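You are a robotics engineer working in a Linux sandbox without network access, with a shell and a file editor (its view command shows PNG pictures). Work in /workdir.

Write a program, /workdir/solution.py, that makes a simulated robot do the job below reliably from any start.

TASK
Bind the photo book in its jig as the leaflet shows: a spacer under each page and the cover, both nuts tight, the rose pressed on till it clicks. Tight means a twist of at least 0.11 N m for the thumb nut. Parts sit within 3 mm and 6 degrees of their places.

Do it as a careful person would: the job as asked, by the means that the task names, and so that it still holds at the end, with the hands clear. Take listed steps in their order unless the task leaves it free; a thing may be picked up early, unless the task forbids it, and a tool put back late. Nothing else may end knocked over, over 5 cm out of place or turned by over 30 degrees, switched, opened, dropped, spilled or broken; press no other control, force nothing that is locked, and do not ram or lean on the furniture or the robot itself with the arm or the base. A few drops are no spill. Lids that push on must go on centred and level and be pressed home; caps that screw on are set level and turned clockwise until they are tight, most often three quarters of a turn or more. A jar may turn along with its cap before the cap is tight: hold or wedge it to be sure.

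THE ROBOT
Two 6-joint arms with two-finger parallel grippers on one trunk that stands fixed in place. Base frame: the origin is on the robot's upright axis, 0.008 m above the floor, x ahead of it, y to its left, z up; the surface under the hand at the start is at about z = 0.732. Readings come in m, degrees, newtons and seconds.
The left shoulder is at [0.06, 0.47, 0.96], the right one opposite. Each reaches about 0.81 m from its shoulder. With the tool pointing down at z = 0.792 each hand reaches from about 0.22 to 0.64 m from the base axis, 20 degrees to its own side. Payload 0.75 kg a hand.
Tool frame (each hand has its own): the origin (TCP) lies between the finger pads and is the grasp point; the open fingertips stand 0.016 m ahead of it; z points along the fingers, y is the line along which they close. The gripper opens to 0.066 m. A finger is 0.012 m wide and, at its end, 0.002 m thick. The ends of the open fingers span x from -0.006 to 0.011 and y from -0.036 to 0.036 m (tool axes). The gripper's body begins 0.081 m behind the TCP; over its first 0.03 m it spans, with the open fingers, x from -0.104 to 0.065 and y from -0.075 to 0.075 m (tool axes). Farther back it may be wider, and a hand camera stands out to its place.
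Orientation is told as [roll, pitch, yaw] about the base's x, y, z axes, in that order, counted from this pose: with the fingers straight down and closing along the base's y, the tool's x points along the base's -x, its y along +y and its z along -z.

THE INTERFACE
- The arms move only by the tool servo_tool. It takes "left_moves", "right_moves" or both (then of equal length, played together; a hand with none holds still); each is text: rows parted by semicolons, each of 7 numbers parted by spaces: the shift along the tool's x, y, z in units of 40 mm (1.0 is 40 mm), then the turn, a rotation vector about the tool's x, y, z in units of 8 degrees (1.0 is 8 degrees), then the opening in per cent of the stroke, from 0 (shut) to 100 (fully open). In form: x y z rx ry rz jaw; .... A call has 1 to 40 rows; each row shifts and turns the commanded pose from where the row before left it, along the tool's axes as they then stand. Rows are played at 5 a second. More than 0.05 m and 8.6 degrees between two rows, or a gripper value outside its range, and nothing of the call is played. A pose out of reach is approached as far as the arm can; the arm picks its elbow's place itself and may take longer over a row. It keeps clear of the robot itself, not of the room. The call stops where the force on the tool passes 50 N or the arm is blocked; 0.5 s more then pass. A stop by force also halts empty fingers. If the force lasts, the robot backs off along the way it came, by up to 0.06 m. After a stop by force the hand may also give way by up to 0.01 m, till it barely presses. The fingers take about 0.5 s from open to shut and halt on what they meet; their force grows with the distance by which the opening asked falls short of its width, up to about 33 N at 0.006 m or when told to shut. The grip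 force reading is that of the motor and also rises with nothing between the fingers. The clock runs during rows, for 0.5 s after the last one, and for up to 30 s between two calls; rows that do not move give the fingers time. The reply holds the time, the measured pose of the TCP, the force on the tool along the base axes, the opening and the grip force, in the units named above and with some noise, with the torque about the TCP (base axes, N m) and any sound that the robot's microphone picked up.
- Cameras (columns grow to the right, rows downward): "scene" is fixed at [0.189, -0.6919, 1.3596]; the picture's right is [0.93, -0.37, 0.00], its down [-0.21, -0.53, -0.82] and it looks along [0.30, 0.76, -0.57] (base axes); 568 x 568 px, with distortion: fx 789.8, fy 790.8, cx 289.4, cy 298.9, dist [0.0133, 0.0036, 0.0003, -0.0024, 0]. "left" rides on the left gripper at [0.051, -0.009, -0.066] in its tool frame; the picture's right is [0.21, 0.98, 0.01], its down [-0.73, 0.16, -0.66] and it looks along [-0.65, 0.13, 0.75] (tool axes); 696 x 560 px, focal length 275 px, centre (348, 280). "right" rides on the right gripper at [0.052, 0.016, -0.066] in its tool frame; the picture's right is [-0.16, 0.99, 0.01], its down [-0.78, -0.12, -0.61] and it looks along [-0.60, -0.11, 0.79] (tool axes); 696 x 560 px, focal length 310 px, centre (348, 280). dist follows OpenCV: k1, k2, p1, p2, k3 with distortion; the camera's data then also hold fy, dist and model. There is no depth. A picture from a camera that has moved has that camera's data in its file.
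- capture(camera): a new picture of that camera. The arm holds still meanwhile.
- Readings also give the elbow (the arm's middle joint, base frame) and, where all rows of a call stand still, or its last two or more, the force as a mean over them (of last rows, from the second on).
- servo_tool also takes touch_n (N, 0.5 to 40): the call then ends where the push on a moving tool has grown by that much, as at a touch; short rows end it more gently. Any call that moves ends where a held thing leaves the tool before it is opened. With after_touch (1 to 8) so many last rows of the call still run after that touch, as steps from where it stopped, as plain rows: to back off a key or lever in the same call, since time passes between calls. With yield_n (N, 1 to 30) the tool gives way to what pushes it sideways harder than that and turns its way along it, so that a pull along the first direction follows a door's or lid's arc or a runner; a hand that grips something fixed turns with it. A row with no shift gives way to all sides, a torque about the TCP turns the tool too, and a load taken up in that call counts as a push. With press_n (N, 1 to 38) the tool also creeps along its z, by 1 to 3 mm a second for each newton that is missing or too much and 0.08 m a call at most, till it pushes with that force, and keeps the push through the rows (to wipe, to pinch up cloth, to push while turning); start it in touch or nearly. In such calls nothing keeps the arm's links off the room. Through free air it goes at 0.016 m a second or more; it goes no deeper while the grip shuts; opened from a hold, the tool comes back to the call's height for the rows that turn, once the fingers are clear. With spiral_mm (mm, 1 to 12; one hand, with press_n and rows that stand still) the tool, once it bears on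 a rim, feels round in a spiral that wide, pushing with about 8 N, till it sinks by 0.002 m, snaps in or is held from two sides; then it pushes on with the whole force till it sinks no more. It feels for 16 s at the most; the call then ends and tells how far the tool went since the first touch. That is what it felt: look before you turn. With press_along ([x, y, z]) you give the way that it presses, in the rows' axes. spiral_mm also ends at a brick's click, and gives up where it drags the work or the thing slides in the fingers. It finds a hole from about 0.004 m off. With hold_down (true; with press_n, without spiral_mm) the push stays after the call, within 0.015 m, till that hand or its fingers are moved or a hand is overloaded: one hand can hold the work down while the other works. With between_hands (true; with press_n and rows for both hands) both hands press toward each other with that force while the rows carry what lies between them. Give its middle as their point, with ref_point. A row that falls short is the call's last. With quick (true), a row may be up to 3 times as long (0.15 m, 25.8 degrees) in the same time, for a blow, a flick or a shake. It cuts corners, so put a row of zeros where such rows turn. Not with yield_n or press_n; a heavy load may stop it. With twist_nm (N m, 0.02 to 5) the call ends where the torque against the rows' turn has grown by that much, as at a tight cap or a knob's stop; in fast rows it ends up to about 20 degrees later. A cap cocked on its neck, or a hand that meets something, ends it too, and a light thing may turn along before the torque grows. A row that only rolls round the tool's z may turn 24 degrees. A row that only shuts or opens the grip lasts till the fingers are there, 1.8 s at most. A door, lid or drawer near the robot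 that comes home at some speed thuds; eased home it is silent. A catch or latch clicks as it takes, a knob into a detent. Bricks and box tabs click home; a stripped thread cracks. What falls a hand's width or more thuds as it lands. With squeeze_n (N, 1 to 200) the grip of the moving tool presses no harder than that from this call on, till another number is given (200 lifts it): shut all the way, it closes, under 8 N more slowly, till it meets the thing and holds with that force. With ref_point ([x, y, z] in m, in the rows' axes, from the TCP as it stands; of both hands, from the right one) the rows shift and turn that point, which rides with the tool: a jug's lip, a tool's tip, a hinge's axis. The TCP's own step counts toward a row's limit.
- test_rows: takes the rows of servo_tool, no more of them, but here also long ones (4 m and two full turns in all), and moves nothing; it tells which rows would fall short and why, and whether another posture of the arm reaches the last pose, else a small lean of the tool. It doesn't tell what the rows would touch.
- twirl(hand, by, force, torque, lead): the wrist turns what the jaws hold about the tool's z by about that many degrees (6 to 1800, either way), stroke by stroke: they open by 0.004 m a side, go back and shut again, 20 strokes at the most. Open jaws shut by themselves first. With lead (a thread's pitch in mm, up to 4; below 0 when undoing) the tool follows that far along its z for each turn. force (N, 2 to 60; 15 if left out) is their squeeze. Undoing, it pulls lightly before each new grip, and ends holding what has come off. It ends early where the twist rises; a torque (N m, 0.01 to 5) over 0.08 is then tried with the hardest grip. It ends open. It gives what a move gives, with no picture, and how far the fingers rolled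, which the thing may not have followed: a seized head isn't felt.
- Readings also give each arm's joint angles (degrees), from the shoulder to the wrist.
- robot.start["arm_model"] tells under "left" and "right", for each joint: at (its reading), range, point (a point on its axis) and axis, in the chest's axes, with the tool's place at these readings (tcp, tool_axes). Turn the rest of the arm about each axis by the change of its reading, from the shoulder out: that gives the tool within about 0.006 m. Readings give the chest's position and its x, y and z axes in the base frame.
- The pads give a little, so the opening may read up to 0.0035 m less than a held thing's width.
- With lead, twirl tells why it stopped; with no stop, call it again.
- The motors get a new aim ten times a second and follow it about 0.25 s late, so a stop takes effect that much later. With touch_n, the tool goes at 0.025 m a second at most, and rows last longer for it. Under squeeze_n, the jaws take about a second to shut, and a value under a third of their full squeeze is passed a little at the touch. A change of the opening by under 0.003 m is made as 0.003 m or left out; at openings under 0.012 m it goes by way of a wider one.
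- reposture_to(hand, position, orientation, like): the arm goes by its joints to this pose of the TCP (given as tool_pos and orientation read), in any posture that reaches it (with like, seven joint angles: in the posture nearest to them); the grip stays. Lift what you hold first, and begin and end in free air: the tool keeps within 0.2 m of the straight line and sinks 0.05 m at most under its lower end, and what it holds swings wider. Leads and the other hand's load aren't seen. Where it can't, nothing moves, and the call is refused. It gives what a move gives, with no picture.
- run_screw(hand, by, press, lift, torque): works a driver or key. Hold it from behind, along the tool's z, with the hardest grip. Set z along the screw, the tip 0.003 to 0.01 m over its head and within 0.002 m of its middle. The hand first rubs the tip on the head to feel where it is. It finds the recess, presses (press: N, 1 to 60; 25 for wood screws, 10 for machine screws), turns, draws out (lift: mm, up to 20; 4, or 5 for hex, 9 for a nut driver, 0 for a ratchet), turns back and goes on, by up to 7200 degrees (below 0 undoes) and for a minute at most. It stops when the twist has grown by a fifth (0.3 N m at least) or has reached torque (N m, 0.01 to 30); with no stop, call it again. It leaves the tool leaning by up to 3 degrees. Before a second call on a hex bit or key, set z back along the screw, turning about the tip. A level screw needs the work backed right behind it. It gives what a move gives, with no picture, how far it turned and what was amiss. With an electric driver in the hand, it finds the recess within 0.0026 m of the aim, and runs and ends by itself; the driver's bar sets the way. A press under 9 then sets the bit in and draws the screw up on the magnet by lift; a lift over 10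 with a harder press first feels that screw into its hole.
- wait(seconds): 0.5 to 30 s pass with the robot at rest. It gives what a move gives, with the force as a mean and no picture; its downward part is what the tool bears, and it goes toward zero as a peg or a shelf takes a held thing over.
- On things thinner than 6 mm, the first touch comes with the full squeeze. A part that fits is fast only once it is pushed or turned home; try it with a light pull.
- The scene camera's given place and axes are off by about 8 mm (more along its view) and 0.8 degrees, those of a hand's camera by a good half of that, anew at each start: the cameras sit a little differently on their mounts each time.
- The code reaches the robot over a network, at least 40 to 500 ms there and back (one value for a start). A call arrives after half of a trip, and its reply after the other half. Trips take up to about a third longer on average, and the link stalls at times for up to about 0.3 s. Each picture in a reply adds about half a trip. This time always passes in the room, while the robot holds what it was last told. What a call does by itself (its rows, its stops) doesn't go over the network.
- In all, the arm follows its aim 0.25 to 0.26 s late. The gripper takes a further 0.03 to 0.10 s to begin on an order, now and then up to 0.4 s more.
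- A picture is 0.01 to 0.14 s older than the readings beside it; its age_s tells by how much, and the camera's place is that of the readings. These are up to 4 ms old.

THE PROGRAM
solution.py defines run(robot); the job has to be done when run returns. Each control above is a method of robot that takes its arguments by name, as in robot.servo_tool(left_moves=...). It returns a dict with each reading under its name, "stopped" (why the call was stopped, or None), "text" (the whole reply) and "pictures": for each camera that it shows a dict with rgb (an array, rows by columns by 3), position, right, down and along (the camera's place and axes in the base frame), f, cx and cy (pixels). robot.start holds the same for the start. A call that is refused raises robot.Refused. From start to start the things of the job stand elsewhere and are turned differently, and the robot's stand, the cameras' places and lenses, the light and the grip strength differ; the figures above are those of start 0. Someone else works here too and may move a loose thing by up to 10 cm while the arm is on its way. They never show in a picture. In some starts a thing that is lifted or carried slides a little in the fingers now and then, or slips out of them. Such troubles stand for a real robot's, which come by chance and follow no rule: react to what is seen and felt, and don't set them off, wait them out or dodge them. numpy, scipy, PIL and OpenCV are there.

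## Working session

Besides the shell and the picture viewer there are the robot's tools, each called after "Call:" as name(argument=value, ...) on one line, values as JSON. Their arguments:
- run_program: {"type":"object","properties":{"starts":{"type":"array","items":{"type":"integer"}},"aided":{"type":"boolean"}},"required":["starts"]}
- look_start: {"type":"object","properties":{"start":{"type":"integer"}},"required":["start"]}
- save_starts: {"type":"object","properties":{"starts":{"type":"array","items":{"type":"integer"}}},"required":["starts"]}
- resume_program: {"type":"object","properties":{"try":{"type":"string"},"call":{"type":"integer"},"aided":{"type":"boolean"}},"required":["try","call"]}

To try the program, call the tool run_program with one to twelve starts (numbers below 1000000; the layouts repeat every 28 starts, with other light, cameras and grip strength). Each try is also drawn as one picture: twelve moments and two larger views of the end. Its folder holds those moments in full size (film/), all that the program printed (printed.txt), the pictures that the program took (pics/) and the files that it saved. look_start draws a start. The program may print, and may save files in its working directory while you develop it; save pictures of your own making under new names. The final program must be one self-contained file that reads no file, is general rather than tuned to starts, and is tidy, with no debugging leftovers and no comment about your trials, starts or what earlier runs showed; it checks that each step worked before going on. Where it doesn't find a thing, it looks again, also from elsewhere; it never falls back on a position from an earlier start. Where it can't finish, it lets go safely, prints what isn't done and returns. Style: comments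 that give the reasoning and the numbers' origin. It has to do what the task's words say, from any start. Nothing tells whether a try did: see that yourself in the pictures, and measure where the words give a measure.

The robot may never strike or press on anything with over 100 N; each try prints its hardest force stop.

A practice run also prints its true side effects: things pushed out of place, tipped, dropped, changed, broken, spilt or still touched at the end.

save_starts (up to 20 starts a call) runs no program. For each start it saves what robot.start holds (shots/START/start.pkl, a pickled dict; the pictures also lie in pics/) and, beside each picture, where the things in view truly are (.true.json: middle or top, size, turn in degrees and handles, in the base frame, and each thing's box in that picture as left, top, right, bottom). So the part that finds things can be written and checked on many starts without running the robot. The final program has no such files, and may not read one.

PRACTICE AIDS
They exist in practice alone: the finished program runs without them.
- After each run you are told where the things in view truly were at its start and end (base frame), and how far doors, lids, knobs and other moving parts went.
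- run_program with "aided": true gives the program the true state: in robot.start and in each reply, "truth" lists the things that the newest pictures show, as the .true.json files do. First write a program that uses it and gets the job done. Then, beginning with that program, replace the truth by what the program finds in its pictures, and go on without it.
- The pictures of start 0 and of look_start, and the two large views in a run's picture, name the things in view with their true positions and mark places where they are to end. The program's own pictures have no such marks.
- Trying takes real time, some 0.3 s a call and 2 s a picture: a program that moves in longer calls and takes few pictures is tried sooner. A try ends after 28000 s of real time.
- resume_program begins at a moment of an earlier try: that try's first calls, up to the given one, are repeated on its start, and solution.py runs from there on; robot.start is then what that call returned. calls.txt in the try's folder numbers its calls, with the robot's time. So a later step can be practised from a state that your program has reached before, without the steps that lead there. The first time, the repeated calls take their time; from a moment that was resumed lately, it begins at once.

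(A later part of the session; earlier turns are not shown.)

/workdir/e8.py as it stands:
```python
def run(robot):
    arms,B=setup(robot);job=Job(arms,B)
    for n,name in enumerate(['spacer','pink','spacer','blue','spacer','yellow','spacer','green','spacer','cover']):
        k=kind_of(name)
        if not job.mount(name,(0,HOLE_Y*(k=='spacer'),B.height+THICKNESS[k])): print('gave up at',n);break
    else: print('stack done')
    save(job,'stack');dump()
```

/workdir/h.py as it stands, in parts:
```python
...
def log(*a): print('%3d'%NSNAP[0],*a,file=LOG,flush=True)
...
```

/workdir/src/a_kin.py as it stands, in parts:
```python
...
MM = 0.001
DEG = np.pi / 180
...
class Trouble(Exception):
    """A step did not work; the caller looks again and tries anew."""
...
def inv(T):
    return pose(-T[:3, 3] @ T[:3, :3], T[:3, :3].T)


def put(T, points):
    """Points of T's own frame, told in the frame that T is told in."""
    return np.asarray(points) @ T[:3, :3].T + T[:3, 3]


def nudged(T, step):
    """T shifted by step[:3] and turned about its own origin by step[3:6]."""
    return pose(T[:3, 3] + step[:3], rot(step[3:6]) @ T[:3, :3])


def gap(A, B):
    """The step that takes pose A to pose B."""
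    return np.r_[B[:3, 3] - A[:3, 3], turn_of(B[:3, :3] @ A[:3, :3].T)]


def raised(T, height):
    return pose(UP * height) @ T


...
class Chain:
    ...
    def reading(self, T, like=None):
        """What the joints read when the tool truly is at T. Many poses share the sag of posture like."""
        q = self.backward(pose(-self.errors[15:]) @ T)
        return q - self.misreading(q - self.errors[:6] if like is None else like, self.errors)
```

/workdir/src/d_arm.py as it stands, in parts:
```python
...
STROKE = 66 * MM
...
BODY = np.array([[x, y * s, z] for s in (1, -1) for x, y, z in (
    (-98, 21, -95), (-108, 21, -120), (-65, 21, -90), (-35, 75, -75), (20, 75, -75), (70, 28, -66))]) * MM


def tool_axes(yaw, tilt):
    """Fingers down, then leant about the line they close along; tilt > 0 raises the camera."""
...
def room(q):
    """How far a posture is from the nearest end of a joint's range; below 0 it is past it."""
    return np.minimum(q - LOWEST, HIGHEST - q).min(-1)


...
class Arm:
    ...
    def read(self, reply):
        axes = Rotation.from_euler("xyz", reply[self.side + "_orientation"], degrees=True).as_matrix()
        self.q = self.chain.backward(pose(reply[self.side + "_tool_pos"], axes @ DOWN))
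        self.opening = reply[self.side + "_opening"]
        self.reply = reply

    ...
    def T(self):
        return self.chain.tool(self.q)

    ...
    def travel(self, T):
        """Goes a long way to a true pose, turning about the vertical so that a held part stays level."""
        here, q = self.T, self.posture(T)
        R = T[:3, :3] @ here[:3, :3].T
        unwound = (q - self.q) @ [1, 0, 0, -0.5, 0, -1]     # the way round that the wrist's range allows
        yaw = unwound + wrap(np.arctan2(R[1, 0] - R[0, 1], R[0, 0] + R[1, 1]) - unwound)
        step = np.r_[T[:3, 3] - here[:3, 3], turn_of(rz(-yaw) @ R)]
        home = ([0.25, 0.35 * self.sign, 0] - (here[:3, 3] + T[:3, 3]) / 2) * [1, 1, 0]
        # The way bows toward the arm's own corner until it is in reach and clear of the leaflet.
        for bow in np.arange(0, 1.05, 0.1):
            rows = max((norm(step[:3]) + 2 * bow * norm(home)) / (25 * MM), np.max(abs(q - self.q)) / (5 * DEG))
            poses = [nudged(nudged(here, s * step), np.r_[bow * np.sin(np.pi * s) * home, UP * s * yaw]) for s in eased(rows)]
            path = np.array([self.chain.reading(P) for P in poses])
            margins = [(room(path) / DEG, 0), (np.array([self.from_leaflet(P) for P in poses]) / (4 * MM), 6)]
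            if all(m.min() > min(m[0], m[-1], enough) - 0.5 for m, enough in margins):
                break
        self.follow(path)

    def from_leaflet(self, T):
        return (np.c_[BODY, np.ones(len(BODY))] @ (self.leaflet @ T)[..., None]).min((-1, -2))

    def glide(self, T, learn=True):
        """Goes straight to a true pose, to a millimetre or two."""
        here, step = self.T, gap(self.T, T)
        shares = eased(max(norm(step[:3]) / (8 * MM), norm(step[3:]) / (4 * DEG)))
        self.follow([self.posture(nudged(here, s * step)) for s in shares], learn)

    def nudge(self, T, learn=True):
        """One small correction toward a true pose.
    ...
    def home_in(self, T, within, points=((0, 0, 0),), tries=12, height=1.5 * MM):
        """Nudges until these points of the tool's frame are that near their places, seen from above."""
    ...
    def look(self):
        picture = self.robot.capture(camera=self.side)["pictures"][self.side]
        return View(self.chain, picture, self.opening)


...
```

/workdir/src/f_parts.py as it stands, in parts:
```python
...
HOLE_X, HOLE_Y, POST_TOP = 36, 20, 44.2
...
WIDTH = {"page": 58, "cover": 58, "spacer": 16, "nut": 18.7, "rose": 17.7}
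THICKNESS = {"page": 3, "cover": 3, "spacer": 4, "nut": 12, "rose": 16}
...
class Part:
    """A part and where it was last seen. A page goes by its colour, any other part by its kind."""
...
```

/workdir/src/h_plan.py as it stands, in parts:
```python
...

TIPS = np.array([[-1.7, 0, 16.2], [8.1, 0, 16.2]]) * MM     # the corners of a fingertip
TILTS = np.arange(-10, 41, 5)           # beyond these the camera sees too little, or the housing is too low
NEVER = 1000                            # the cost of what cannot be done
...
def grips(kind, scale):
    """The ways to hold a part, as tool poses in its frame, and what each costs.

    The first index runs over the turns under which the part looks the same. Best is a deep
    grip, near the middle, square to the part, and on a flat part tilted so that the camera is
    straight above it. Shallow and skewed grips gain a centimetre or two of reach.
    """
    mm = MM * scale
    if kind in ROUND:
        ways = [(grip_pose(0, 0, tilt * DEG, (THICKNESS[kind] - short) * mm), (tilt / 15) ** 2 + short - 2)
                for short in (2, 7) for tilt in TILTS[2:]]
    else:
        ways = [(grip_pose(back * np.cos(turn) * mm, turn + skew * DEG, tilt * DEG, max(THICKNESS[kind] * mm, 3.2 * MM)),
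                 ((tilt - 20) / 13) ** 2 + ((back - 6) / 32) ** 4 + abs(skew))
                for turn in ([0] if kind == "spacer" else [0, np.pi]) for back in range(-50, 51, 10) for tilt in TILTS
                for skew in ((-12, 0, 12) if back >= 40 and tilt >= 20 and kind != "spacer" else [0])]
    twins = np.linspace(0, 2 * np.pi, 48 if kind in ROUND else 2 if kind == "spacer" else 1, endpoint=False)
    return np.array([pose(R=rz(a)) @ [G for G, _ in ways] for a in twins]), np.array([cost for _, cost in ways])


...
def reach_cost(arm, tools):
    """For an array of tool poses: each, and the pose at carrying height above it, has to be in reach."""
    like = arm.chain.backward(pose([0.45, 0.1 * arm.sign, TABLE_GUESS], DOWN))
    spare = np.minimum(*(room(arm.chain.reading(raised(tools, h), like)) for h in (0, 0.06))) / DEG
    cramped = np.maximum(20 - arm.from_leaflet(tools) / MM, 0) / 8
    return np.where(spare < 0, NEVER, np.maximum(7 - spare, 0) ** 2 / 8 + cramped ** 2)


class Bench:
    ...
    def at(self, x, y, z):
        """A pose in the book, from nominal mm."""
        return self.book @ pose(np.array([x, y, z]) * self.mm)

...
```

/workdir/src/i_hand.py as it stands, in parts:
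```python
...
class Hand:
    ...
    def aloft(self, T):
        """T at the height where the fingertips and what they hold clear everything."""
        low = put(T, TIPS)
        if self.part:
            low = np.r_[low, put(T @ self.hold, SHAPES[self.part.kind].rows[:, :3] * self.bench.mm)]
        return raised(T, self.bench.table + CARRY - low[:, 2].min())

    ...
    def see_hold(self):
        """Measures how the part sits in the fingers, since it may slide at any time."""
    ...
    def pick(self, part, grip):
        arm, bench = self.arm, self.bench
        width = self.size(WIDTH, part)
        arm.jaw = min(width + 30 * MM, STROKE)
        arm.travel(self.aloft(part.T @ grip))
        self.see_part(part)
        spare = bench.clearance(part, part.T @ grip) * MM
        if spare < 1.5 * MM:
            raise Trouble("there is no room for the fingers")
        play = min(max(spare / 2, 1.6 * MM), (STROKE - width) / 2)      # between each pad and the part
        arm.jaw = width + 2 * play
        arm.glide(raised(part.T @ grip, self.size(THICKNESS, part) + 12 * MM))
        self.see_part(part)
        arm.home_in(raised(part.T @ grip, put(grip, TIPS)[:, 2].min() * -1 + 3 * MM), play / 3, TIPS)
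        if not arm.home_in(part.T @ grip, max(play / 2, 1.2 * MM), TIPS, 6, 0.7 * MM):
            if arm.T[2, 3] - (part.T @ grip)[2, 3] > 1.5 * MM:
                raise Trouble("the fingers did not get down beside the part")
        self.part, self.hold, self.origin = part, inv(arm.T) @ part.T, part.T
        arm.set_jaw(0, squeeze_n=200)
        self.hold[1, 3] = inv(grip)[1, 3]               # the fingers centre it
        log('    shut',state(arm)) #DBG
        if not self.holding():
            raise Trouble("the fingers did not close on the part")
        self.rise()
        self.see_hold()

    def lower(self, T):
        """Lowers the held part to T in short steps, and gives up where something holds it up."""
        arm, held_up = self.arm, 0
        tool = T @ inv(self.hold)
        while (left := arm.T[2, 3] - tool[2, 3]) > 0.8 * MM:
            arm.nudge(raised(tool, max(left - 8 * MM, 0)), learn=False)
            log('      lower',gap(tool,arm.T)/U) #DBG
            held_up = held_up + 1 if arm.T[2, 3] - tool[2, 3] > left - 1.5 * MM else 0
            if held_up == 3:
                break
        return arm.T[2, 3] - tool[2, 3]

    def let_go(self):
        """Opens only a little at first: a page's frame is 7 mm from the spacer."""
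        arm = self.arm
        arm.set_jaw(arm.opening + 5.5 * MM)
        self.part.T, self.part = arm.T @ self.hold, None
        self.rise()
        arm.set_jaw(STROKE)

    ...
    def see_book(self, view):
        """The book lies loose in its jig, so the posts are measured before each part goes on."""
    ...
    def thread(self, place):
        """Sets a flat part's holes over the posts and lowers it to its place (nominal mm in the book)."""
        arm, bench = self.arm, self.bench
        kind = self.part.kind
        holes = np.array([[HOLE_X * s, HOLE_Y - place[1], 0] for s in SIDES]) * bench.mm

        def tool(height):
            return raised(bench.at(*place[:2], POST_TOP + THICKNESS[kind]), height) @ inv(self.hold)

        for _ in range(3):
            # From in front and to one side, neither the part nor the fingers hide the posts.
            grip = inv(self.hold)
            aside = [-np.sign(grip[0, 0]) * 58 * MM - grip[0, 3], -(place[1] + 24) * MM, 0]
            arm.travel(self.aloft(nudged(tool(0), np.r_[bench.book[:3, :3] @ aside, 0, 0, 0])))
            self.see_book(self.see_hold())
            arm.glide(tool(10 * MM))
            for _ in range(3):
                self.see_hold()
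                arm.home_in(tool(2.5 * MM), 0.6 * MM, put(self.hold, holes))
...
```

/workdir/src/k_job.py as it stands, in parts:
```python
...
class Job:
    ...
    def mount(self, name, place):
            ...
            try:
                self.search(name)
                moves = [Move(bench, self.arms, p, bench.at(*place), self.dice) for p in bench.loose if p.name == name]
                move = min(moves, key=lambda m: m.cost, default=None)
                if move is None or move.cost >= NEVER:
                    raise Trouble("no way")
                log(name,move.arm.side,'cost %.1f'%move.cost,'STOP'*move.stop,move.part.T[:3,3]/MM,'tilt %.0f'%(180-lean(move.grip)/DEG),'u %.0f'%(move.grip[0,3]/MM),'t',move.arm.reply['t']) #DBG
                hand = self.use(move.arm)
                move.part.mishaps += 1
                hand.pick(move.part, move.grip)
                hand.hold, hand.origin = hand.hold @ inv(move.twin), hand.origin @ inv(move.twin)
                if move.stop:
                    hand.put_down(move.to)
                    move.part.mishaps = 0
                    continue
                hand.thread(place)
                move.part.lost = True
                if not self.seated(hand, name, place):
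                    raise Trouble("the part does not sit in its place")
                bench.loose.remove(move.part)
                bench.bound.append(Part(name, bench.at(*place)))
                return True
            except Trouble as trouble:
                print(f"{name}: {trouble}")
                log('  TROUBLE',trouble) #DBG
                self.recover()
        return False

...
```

```bash
cd /workdir && python - <<'E'
s=open('src/d_arm.py').read()
old=s[s.index('    def from_leaflet'):s.index('    def glide(')]
s=s.replace(old,'''    def from_walls(self, T):
        """How far the gripper is from the leaflet and from the robot's own beam, for one pose or many."""
        points = np.r_[BODY, TIPS] @ T[..., :3, :3].swapaxes(-1, -2) + T[..., None, :3, 3]
        beam = np.maximum(points[..., 0] - BEAM_FRONT, points[..., 2] - BEAM_TOP)
        return np.minimum(beam, points @ self.leaflet[:3] + self.leaflet[3]).min(-1)

''')
s=s.replace("np.array([self.from_leaflet(P) for P in poses])","self.from_walls(np.array(poses))").replace("clear of the leaflet.","clear of the walls.")
s=s.replace('''(70, 28, -66))]) * MM
''','''(70, 28, -66))]) * MM
TIPS = np.array([[-1.7, 0, 16.2], [8.1, 0, 16.2]]) * MM     # the corners of a fingertip
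BEAM_FRONT, BEAM_TOP = 0.18, 0.89       # the beam under the shoulders, as test_rows shows it
''')
open('src/d_arm.py','w').write(s)
s=open('src/h_plan.py').read()
s=s.replace("TIPS = np.array([[-1.7, 0, 16.2], [8.1, 0, 16.2]]) * MM     # the corners of a fingertip\n","")
s=s.replace('''    cramped = np.maximum(20 - arm.from_leaflet(tools) / MM, 0) / 8
''','''    cramped = np.maximum(25 - arm.from_walls(tools) / MM, 0) / 4
''')
s=s.replace("max(THICKNESS[kind] * mm, 3.2 * MM)","(3.2 if kind == \"spacer\" else 2.8) * MM")
open('src/h_plan.py','w').write(s)
s=open('src/i_hand.py').read()
s=s.replace("play = min(max(spare / 2, 1.6 * MM), (STROKE - width) / 2)     ","play = np.clip(spare / 2, 1.6 * MM, 4 * MM)     ")
s=s.replace("max(play / 2, 1.2 * MM), TIPS, 6, 0.7 * MM)","2.5 * MM, TIPS, 5, 0.7 * MM)")
old=s[s.index('    def lower('):s.index('    def let_go')]
s=s.replace(old,'''    def lower(self, T):
        """Lowers the held part to T in short steps, and gives up where something holds it up.

        Before that it is eased to and fro: the first spacer's end can catch on the jig's corner.
        """
        arm, tool = self.arm, T @ inv(self.hold)
        easing = [0, 0, 1.5 * MM, -1.5 * MM, 0]
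        while easing and (left := arm.T[2, 3] - tool[2, 3]) > 0.9 * MM:
            arm.nudge(nudged(tool, np.r_[T[:2, 0] * easing[0], max(left - 8 * MM, 0), 0, 0, 0]), learn=False)
            if left<9*MM or len(easing)<5: log('      lower',gap(tool,arm.T)/U) #DBG
            if arm.T[2, 3] - tool[2, 3] > left - 1.5 * MM:
                easing.pop(0)

''')
old=s[s.index('        for _ in range(3):\n            # From in front'):]
s=s.replace(old,'''        arm.travel(self.aloft(tool(0)))
        for attempt in range(9):
            if attempt % 3 == 2:
                # The misses may have shifted the book. From in front, the part does not hide it.
                grip = inv(self.hold)
                aside = [-np.sign(grip[0, 0]) * 30 * MM - grip[0, 3], -WIDTH[kind] * MM - 12 * MM, 0]
                arm.travel(self.aloft(nudged(tool(0), np.r_[bench.book[:3, :3] @ aside, 0, 0, 0])))
                self.see_book(self.see_hold())
                arm.travel(self.aloft(tool(0)))
            arm.glide(tool(7 * MM))
            self.see_hold()
            arm.home_in(tool(2.5 * MM), 0.6 * MM, put(self.hold, holes))
            # The posts' tips are tapered over 3 mm. Past that, the part is either on or held up.
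            for depth in (2.5, 5.5, 7, 7):
                if arm.T[2, 3] > tool(-4.5 * MM)[2, 3]:
                    arm.nudge(tool(-depth * MM), learn=False)
                    log('      in',depth,gap(tool(0),arm.T)/U) #DBG
                if arm.T[2, 3] > tool((4 - depth) * MM)[2, 3]:
                    break
            self.see_hold()
            if put(arm.T @ self.hold, holes)[:, 2].max() < (tool(-3.8 * MM) @ self.hold)[2, 3]:
                self.lower(bench.at(*place))
                self.let_go()
                return
            log('    MISSED') #DBG
            arm.glide(tool(12 * MM))
        raise Trouble("the holes did not find the posts")

    def look_over_posts(self, tool):
        """A picture from straight above the posts, with the hand turned as it is to work there."""
        bench = self.bench
        self.arm.jaw = STROKE
        across = bench.book[:3, 1] @ (bench.at(0, HOLE_Y, 0) - tool)[:3, 3]
        poses = [raised(self.aloft(tool), 15 * MM) for _ in range(2)]
        poses[0][:3, 3] += across * bench.book[:3, 1]
        self.arm.travel(max(poses, key=lambda T: min(room(self.arm.chain.reading(T)), DEG)))
        return self.arm.look()


''')
open('src/i_hand.py','w').write(s)
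s=open('src/k_job.py').read()
s=s.replace('''                move.part.mishaps += 1
''','''                if not move.stop:
                    hand.see_book(hand.look_over_posts(move.to @ move.twin @ move.grip))
                move.part.mishaps += 1
''')
s=s.replace('''                bench.bound.append(Part(name, bench.at(*place)))
''','''                bench.bound.append(Part(name, bench.at(*place)))
                hand.see_book(hand.arm.look()) #DBG
''')
open('src/k_job.py','w').write(s)
E
./build.sh h.py e8.py
```

```text
(no output)
```

Call:
run_program(starts=[2,4,7,14], aided=true)

```text
start 2: the program ran to its end; ended at 736 s after 462 calls; force stops 0; side effects: none; picture: runs/021_start2/film.png
truly, at the start (base frame, m): spacer strip middle [0.345, 0.152, 0.761], turned 8.0 degrees; book page middle [0.372, 0.276, 0.763], turned -98.0 degrees; spacer strip middle [0.349, 0.126, 0.761], turned 17.0 degrees; book page middle [0.498, -0.132, 0.763], turned -76.0 degrees; spacer strip middle [0.365, 0.074, 0.761], turned -3.0 degrees; book page middle [0.461, 0.256, 0.763], turned -114.0 degrees; spacer strip middle [0.36, 0.03, 0.761], turned -4.0 degrees; book page middle [0.341, -0.194, 0.763], turned 114.0 degrees; spacer strip middle [0.373, -0.039, 0.76], turned 8.0 degrees; book cover middle [0.421, -0.155, 0.763], turned -71.0 degrees; thumb nut middle [0.578, 0.013, 0.755], turned 68.0 degrees; thumb nut middle [0.575, -0.077, 0.755], turned 86.0 degrees; rose button middle [0.597, 0.146, 0.757], turned 83.0 degrees; board rest middle [0.422, -0.166, 0.754], turned 113.0 degrees; board rest middle [0.344, 0.043, 0.754], turned 1.0 degrees; pink mailer left inner wall middle [0.384, -0.285, 0.75], turned to -0.0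 degrees (shut 90.0, open 0.0)
truly, at the end (base frame, m): book page middle [0.495, 0.043, 0.766], turned -89.0 degrees; book page middle [0.495, 0.043, 0.779], turned -89.0 degrees; spacer strip middle [0.514, 0.043, 0.781], turned -89.0 degrees; book cover middle [0.494, 0.043, 0.786], turned -89.0 degrees; thumb nut middle [0.578, 0.013, 0.755], turned 68.0 degrees; rose button middle [0.597, 0.146, 0.757], turned 83.0 degrees; book back board middle [0.495, 0.042, 0.772], turned -89.0 degrees; board rest middle [0.344, 0.045, 0.754], turned 1.0 degrees; board rest middle [0.418, -0.166, 0.754], turned 113.0 degrees; shop counter middle [0.372, 0.447, 0.764], turned -92.0 degrees; dress form middle [0.363, 0.38, 0.765], turned -56.0 degrees; chimney middle [0.433, 0.453, 0.766], turned -122.0 degrees; rose pot middle [0.439, 0.402, 0.763], turned -92.0 degrees; board rest middle [0.414, 0.265, 0.754], turned 80.0 degrees; book leaflet middle [0.764, 0.122, 0.882], turned -90.0 degrees; lace reel middle [0.554, -0.293, 0.758], turned 70.0 degrees
truly, parts that move: pink mailer left inner wall turns from 90 (shut) to 0 (open) degrees: -0 at the start, -0 to -0 on the way, -0 at the end; pink mailer front wall turns from 90 (shut) to 0 (open) degrees: 0 at the start, 0 to 0 on the way, 0 at the end; pink mailer left wall top turns from 90 (shut) to 0 (open) degrees: -0 at the start, -0 to -0 on the way, -0 at the end; pink mailer left outer wall turns from 90 (shut) to 0 (open) degrees: -0 at the start, -0 to -0 on the way, -0 at the end; pink mailer left front ear turns from 90 (shut) to 0 (open) degrees: -0 at the start, -0 to -0 on the way, -0 at the end
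stack done

start 4: the program ran to its end; ended at 508 s after 331 calls; force stops 0; side effects: none; picture: runs/021_start4/film.png
truly, at the start (base frame, m): spacer strip middle [0.308, 0.045, 0.745], turned 1.0 degrees; book page middle [0.523, 0.164, 0.746], turned -97.0 degrees; spacer strip middle [0.322, 0.013, 0.745], turned 10.0 degrees; book page middle [0.323, -0.237, 0.747], turned -89.0 degrees; spacer strip middle [0.308, -0.063, 0.745], turned -2.0 degrees; book page middle [0.427, 0.182, 0.746], turned 83.0 degrees; spacer strip middle [0.313, -0.102, 0.745], turned 2.0 degrees; book page middle [0.338, 0.197, 0.746], turned -110.0 degrees; spacer strip middle [0.311, -0.144, 0.745], turned 21.0 degrees; book cover middle [0.423, -0.217, 0.747], turned 83.0 degrees; thumb nut middle [0.24, -0.212, 0.739], turned -65.0 degrees; thumb nut middle [0.502, -0.09, 0.739], turned 144.0 degrees; rose button middle [0.553, -0.118, 0.741], turned -178.0 degrees; lace reel middle [0.46, -0.388, 0.741], turned 65.0 degrees; pink mailer left inner wall middle [0.302, -0.416, 0.734], turned to -0.0 degrees (shut 90.0, open 0.0); pink mailer left wall top middle [0.312, -0.447, 0.734], turned to -0.0 degrees (shut 90.0, open 0.0)
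truly, at the end (base frame, m): book page middle [0.436, -0.03, 0.743], turned -88.0 degrees; spacer strip middle [0.456, -0.029, 0.765], turned 92.0 degrees; book page middle [0.437, -0.03, 0.75], turned -88.0 degrees; book page middle [0.436, -0.031, 0.756], turned -88.0 degrees; book page middle [0.436, -0.03, 0.763], turned -88.0 degrees; book cover middle [0.436, -0.031, 0.77], turned -88.0 degrees; thumb nut middle [0.502, -0.09, 0.739], turned 144.0 degrees; book back board middle [0.437, -0.03, 0.756], turned -88.0 degrees; board rest middle [0.31, -0.042, 0.738], turned 1.0 degrees; board rest middle [0.372, -0.222, 0.738], turned -75.0 degrees; board rest middle [0.429, 0.179, 0.738], turned -102.0 degrees; chimney middle [0.363, 0.391, 0.748], turned -114.0 degrees; shop counter middle [0.277, 0.362, 0.748], turned -70.0 degrees; shop base middle [0.313, 0.529, 0.74], turned -125.0 degrees; dress form middle [0.337, 0.352, 0.749], turned -124.0 degrees; book leaflet middle [0.708, 0.05, 0.865], turned -88.0 degrees
truly, parts that move: pink mailer left inner wall turns from 90 (shut) to 0 (open) degrees: -0 at the start, -0 to -0 on the way, -0 at the end; pink mailer left wall top turns from 90 (shut) to 0 (open) degrees: -0 at the start, -0 to -0 on the way, -0 at the end
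stack done

start 7: the program ran to its end; ended at 559 s after 391 calls; force stops 0; side effects: none; picture: runs/021_start7/film.png
truly, at the start (base frame, m): spacer strip middle [0.306, 0.159, 0.757], turned -4.0 degrees; book page middle [0.487, 0.262, 0.757], turned 74.0 degrees; spacer strip middle [0.31, 0.102, 0.757], turned 16.0 degrees; book page middle [0.394, -0.121, 0.757], turned -70.0 degrees; spacer strip middle [0.32, 0.073, 0.757], turned 14.0 degrees; book page middle [0.478, -0.103, 0.757], turned 93.0 degrees; spacer strip middle [0.33, 0.028, 0.757], turned 12.0 degrees; book page middle [0.4, 0.261, 0.757], turned 72.0 degrees; spacer strip middle [0.328, -0.015, 0.757], turned 12.0 degrees; book cover middle [0.575, 0.253, 0.758], turned -86.0 degrees; thumb nut middle [0.416, 0.085, 0.75], turned -78.0 degrees; thumb nut middle [0.602, 0.022, 0.75], turned 170.0 degrees; rose button middle [0.47, -0.023, 0.752], turned -4.0 degrees; board rest middle [0.439, -0.113, 0.749], turned -77.0 degrees; board rest middle [0.322, 0.059, 0.75], turned 21.0 degrees; pink mailer left inner wall middle [0.281, -0.296, 0.746], turned to -0.0 degrees (shut 90.0, open 0.0)
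truly, at the end (base frame, m): book page middle [0.48, 0.077, 0.754], turned -85.0 degrees; book page middle [0.48, 0.077, 0.761], turned -84.0 degrees; spacer strip middle [0.498, 0.079, 0.769], turned 96.0 degrees; book page middle [0.48, 0.077, 0.768], turned -84.0 degrees; book page middle [0.48, 0.077, 0.774], turned -84.0 degrees; spacer strip middle [0.499, 0.079, 0.776], turned 96.0 degrees; book cover middle [0.48, 0.076, 0.781], turned -84.0 degrees; thumb nut middle [0.416, 0.085, 0.75], turned -78.0 degrees; rose button middle [0.47, -0.023, 0.752], turned -4.0 degrees; book back board middle [0.48, 0.077, 0.767], turned -84.0 degrees; board rest middle [0.323, 0.063, 0.75], turned 21.0 degrees; board rest middle [0.489, 0.261, 0.749], turned -91.0 degrees; board rest middle [0.435, -0.116, 0.749], turned -77.0 degrees; pink mailer front wall middle [0.315, -0.486, 0.746], turned to 0.0 degrees (shut 90.0, open 0.0); pink mailer left front ear middle [0.261, -0.406, 0.746], turned to -0.0 degrees (shut 90.0, open 0.0); pink mailer middle [0.38, -0.441, 0.746], turned -56.0 degrees
truly, parts that move: pink mailer left inner wall turns from 90 (shut) to 0 (open) degrees: -0 at the start, -0 to -0 on the way, -0 at the end; pink mailer left back ear turns from 90 (shut) to 0 (open) degrees: 0 at the start, 0 to 0 on the way, 0 at the end; pink mailer left outer wall turns from 90 (shut) to 0 (open) degrees: -0 at the start, -0 to -0 on the way, -0 at the end; pink mailer left wall top turns from 90 (shut) to 0 (open) degrees: -0 at the start, -0 to -0 on the way, -0 at the end; pink mailer front wall turns from 90 (shut) to 0 (open) degrees: 0 at the start, 0 to 0 on the way, 0 at the end; pink mailer left front ear turns from 90 (shut) to 0 (open) degrees: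 -0 at the start, -0 to -0 on the way, -0 at the end; pink mailer left lid wing turns from 90 (shut) to 0 (open) degrees: 0 at the start, 0 to 0 on the way, 0 at the end
spacer: the fingers did not get down beside the part
stack done

start 14: the program ran to its end; ended at 581 s after 402 calls; force stops 0; side effects: none; picture: runs/021_start14/film.png
truly, at the start (base frame, m): spacer strip middle [0.33, 0.115, 0.74], turned -20.0 degrees; book page middle [0.302, 0.224, 0.751], turned 81.0 degrees; spacer strip middle [0.314, 0.07, 0.749], turned -20.0 degrees; book page middle [0.423, -0.188, 0.75], turned -77.0 degrees; spacer strip middle [0.3, 0.046, 0.75], turned -33.0 degrees; book page middle [0.325, -0.207, 0.75], turned -82.0 degrees; spacer strip middle [0.278, -0.004, 0.75], turned -27.0 degrees; book page middle [0.383, 0.21, 0.751], turned -92.0 degrees; spacer strip middle [0.266, -0.064, 0.747], turned -20.0 degrees; book cover middle [0.489, 0.196, 0.752], turned -81.0 degrees; thumb nut middle [0.531, 0.129, 0.743], turned 129.0 degrees; thumb nut middle [0.534, -0.002, 0.743], turned -176.0 degrees; rose button middle [0.528, -0.04, 0.745], turned 83.0 degrees; board rest middle [0.376, -0.199, 0.742], turned -84.0 degrees; lace reel middle [0.503, -0.282, 0.746], turned 67.0 degrees; board rest middle [0.3, -0.016, 0.743], turned 12.0 degrees
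truly, at the end (base frame, m): spacer strip middle [0.469, 0.001, 0.756], turned 85.0 degrees; book page middle [0.45, 0.004, 0.748], turned -95.0 degrees; spacer strip middle [0.469, 0.002, 0.769], turned 85.0 degrees; book page middle [0.45, 0.003, 0.754], turned -95.0 degrees; spacer strip middle [0.469, 0.001, 0.749], turned -95.0 degrees; book page middle [0.45, 0.003, 0.761], turned -95.0 degrees; spacer strip middle [0.47, 0.002, 0.742], turned -95.0 degrees; book page middle [0.45, 0.004, 0.768], turned -95.0 degrees; spacer strip middle [0.469, 0.001, 0.762], turned -95.0 degrees; book cover middle [0.45, 0.004, 0.775], turned -95.0 degrees; thumb nut middle [0.531, 0.129, 0.743], turned 129.0 degrees; thumb nut middle [0.534, -0.002, 0.743], turned -176.0 degrees; rose button middle [0.528, -0.04, 0.745], turned 83.0 degrees; book back board middle [0.45, 0.003, 0.76], turned -95.0 degrees; board rest middle [0.301, -0.014, 0.743], turned 12.0 degrees; board rest middle [0.388, 0.21, 0.743], turned -100.0 degrees
truly, parts that move: pink mailer back wall turns from 90 (shut) to 0 (open) degrees: -0 at the start, -0 to -0 on the way, -0 at the end; pink mailer left back ear turns from 90 (shut) to 0 (open) degrees: 0 at the start, 0 to 0 on the way, 0 at the end; pink mailer left lid wing turns from 90 (shut) to 0 (open) degrees: 0 at the start, 0 to 0 on the way, 0 at the end
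stack done
```

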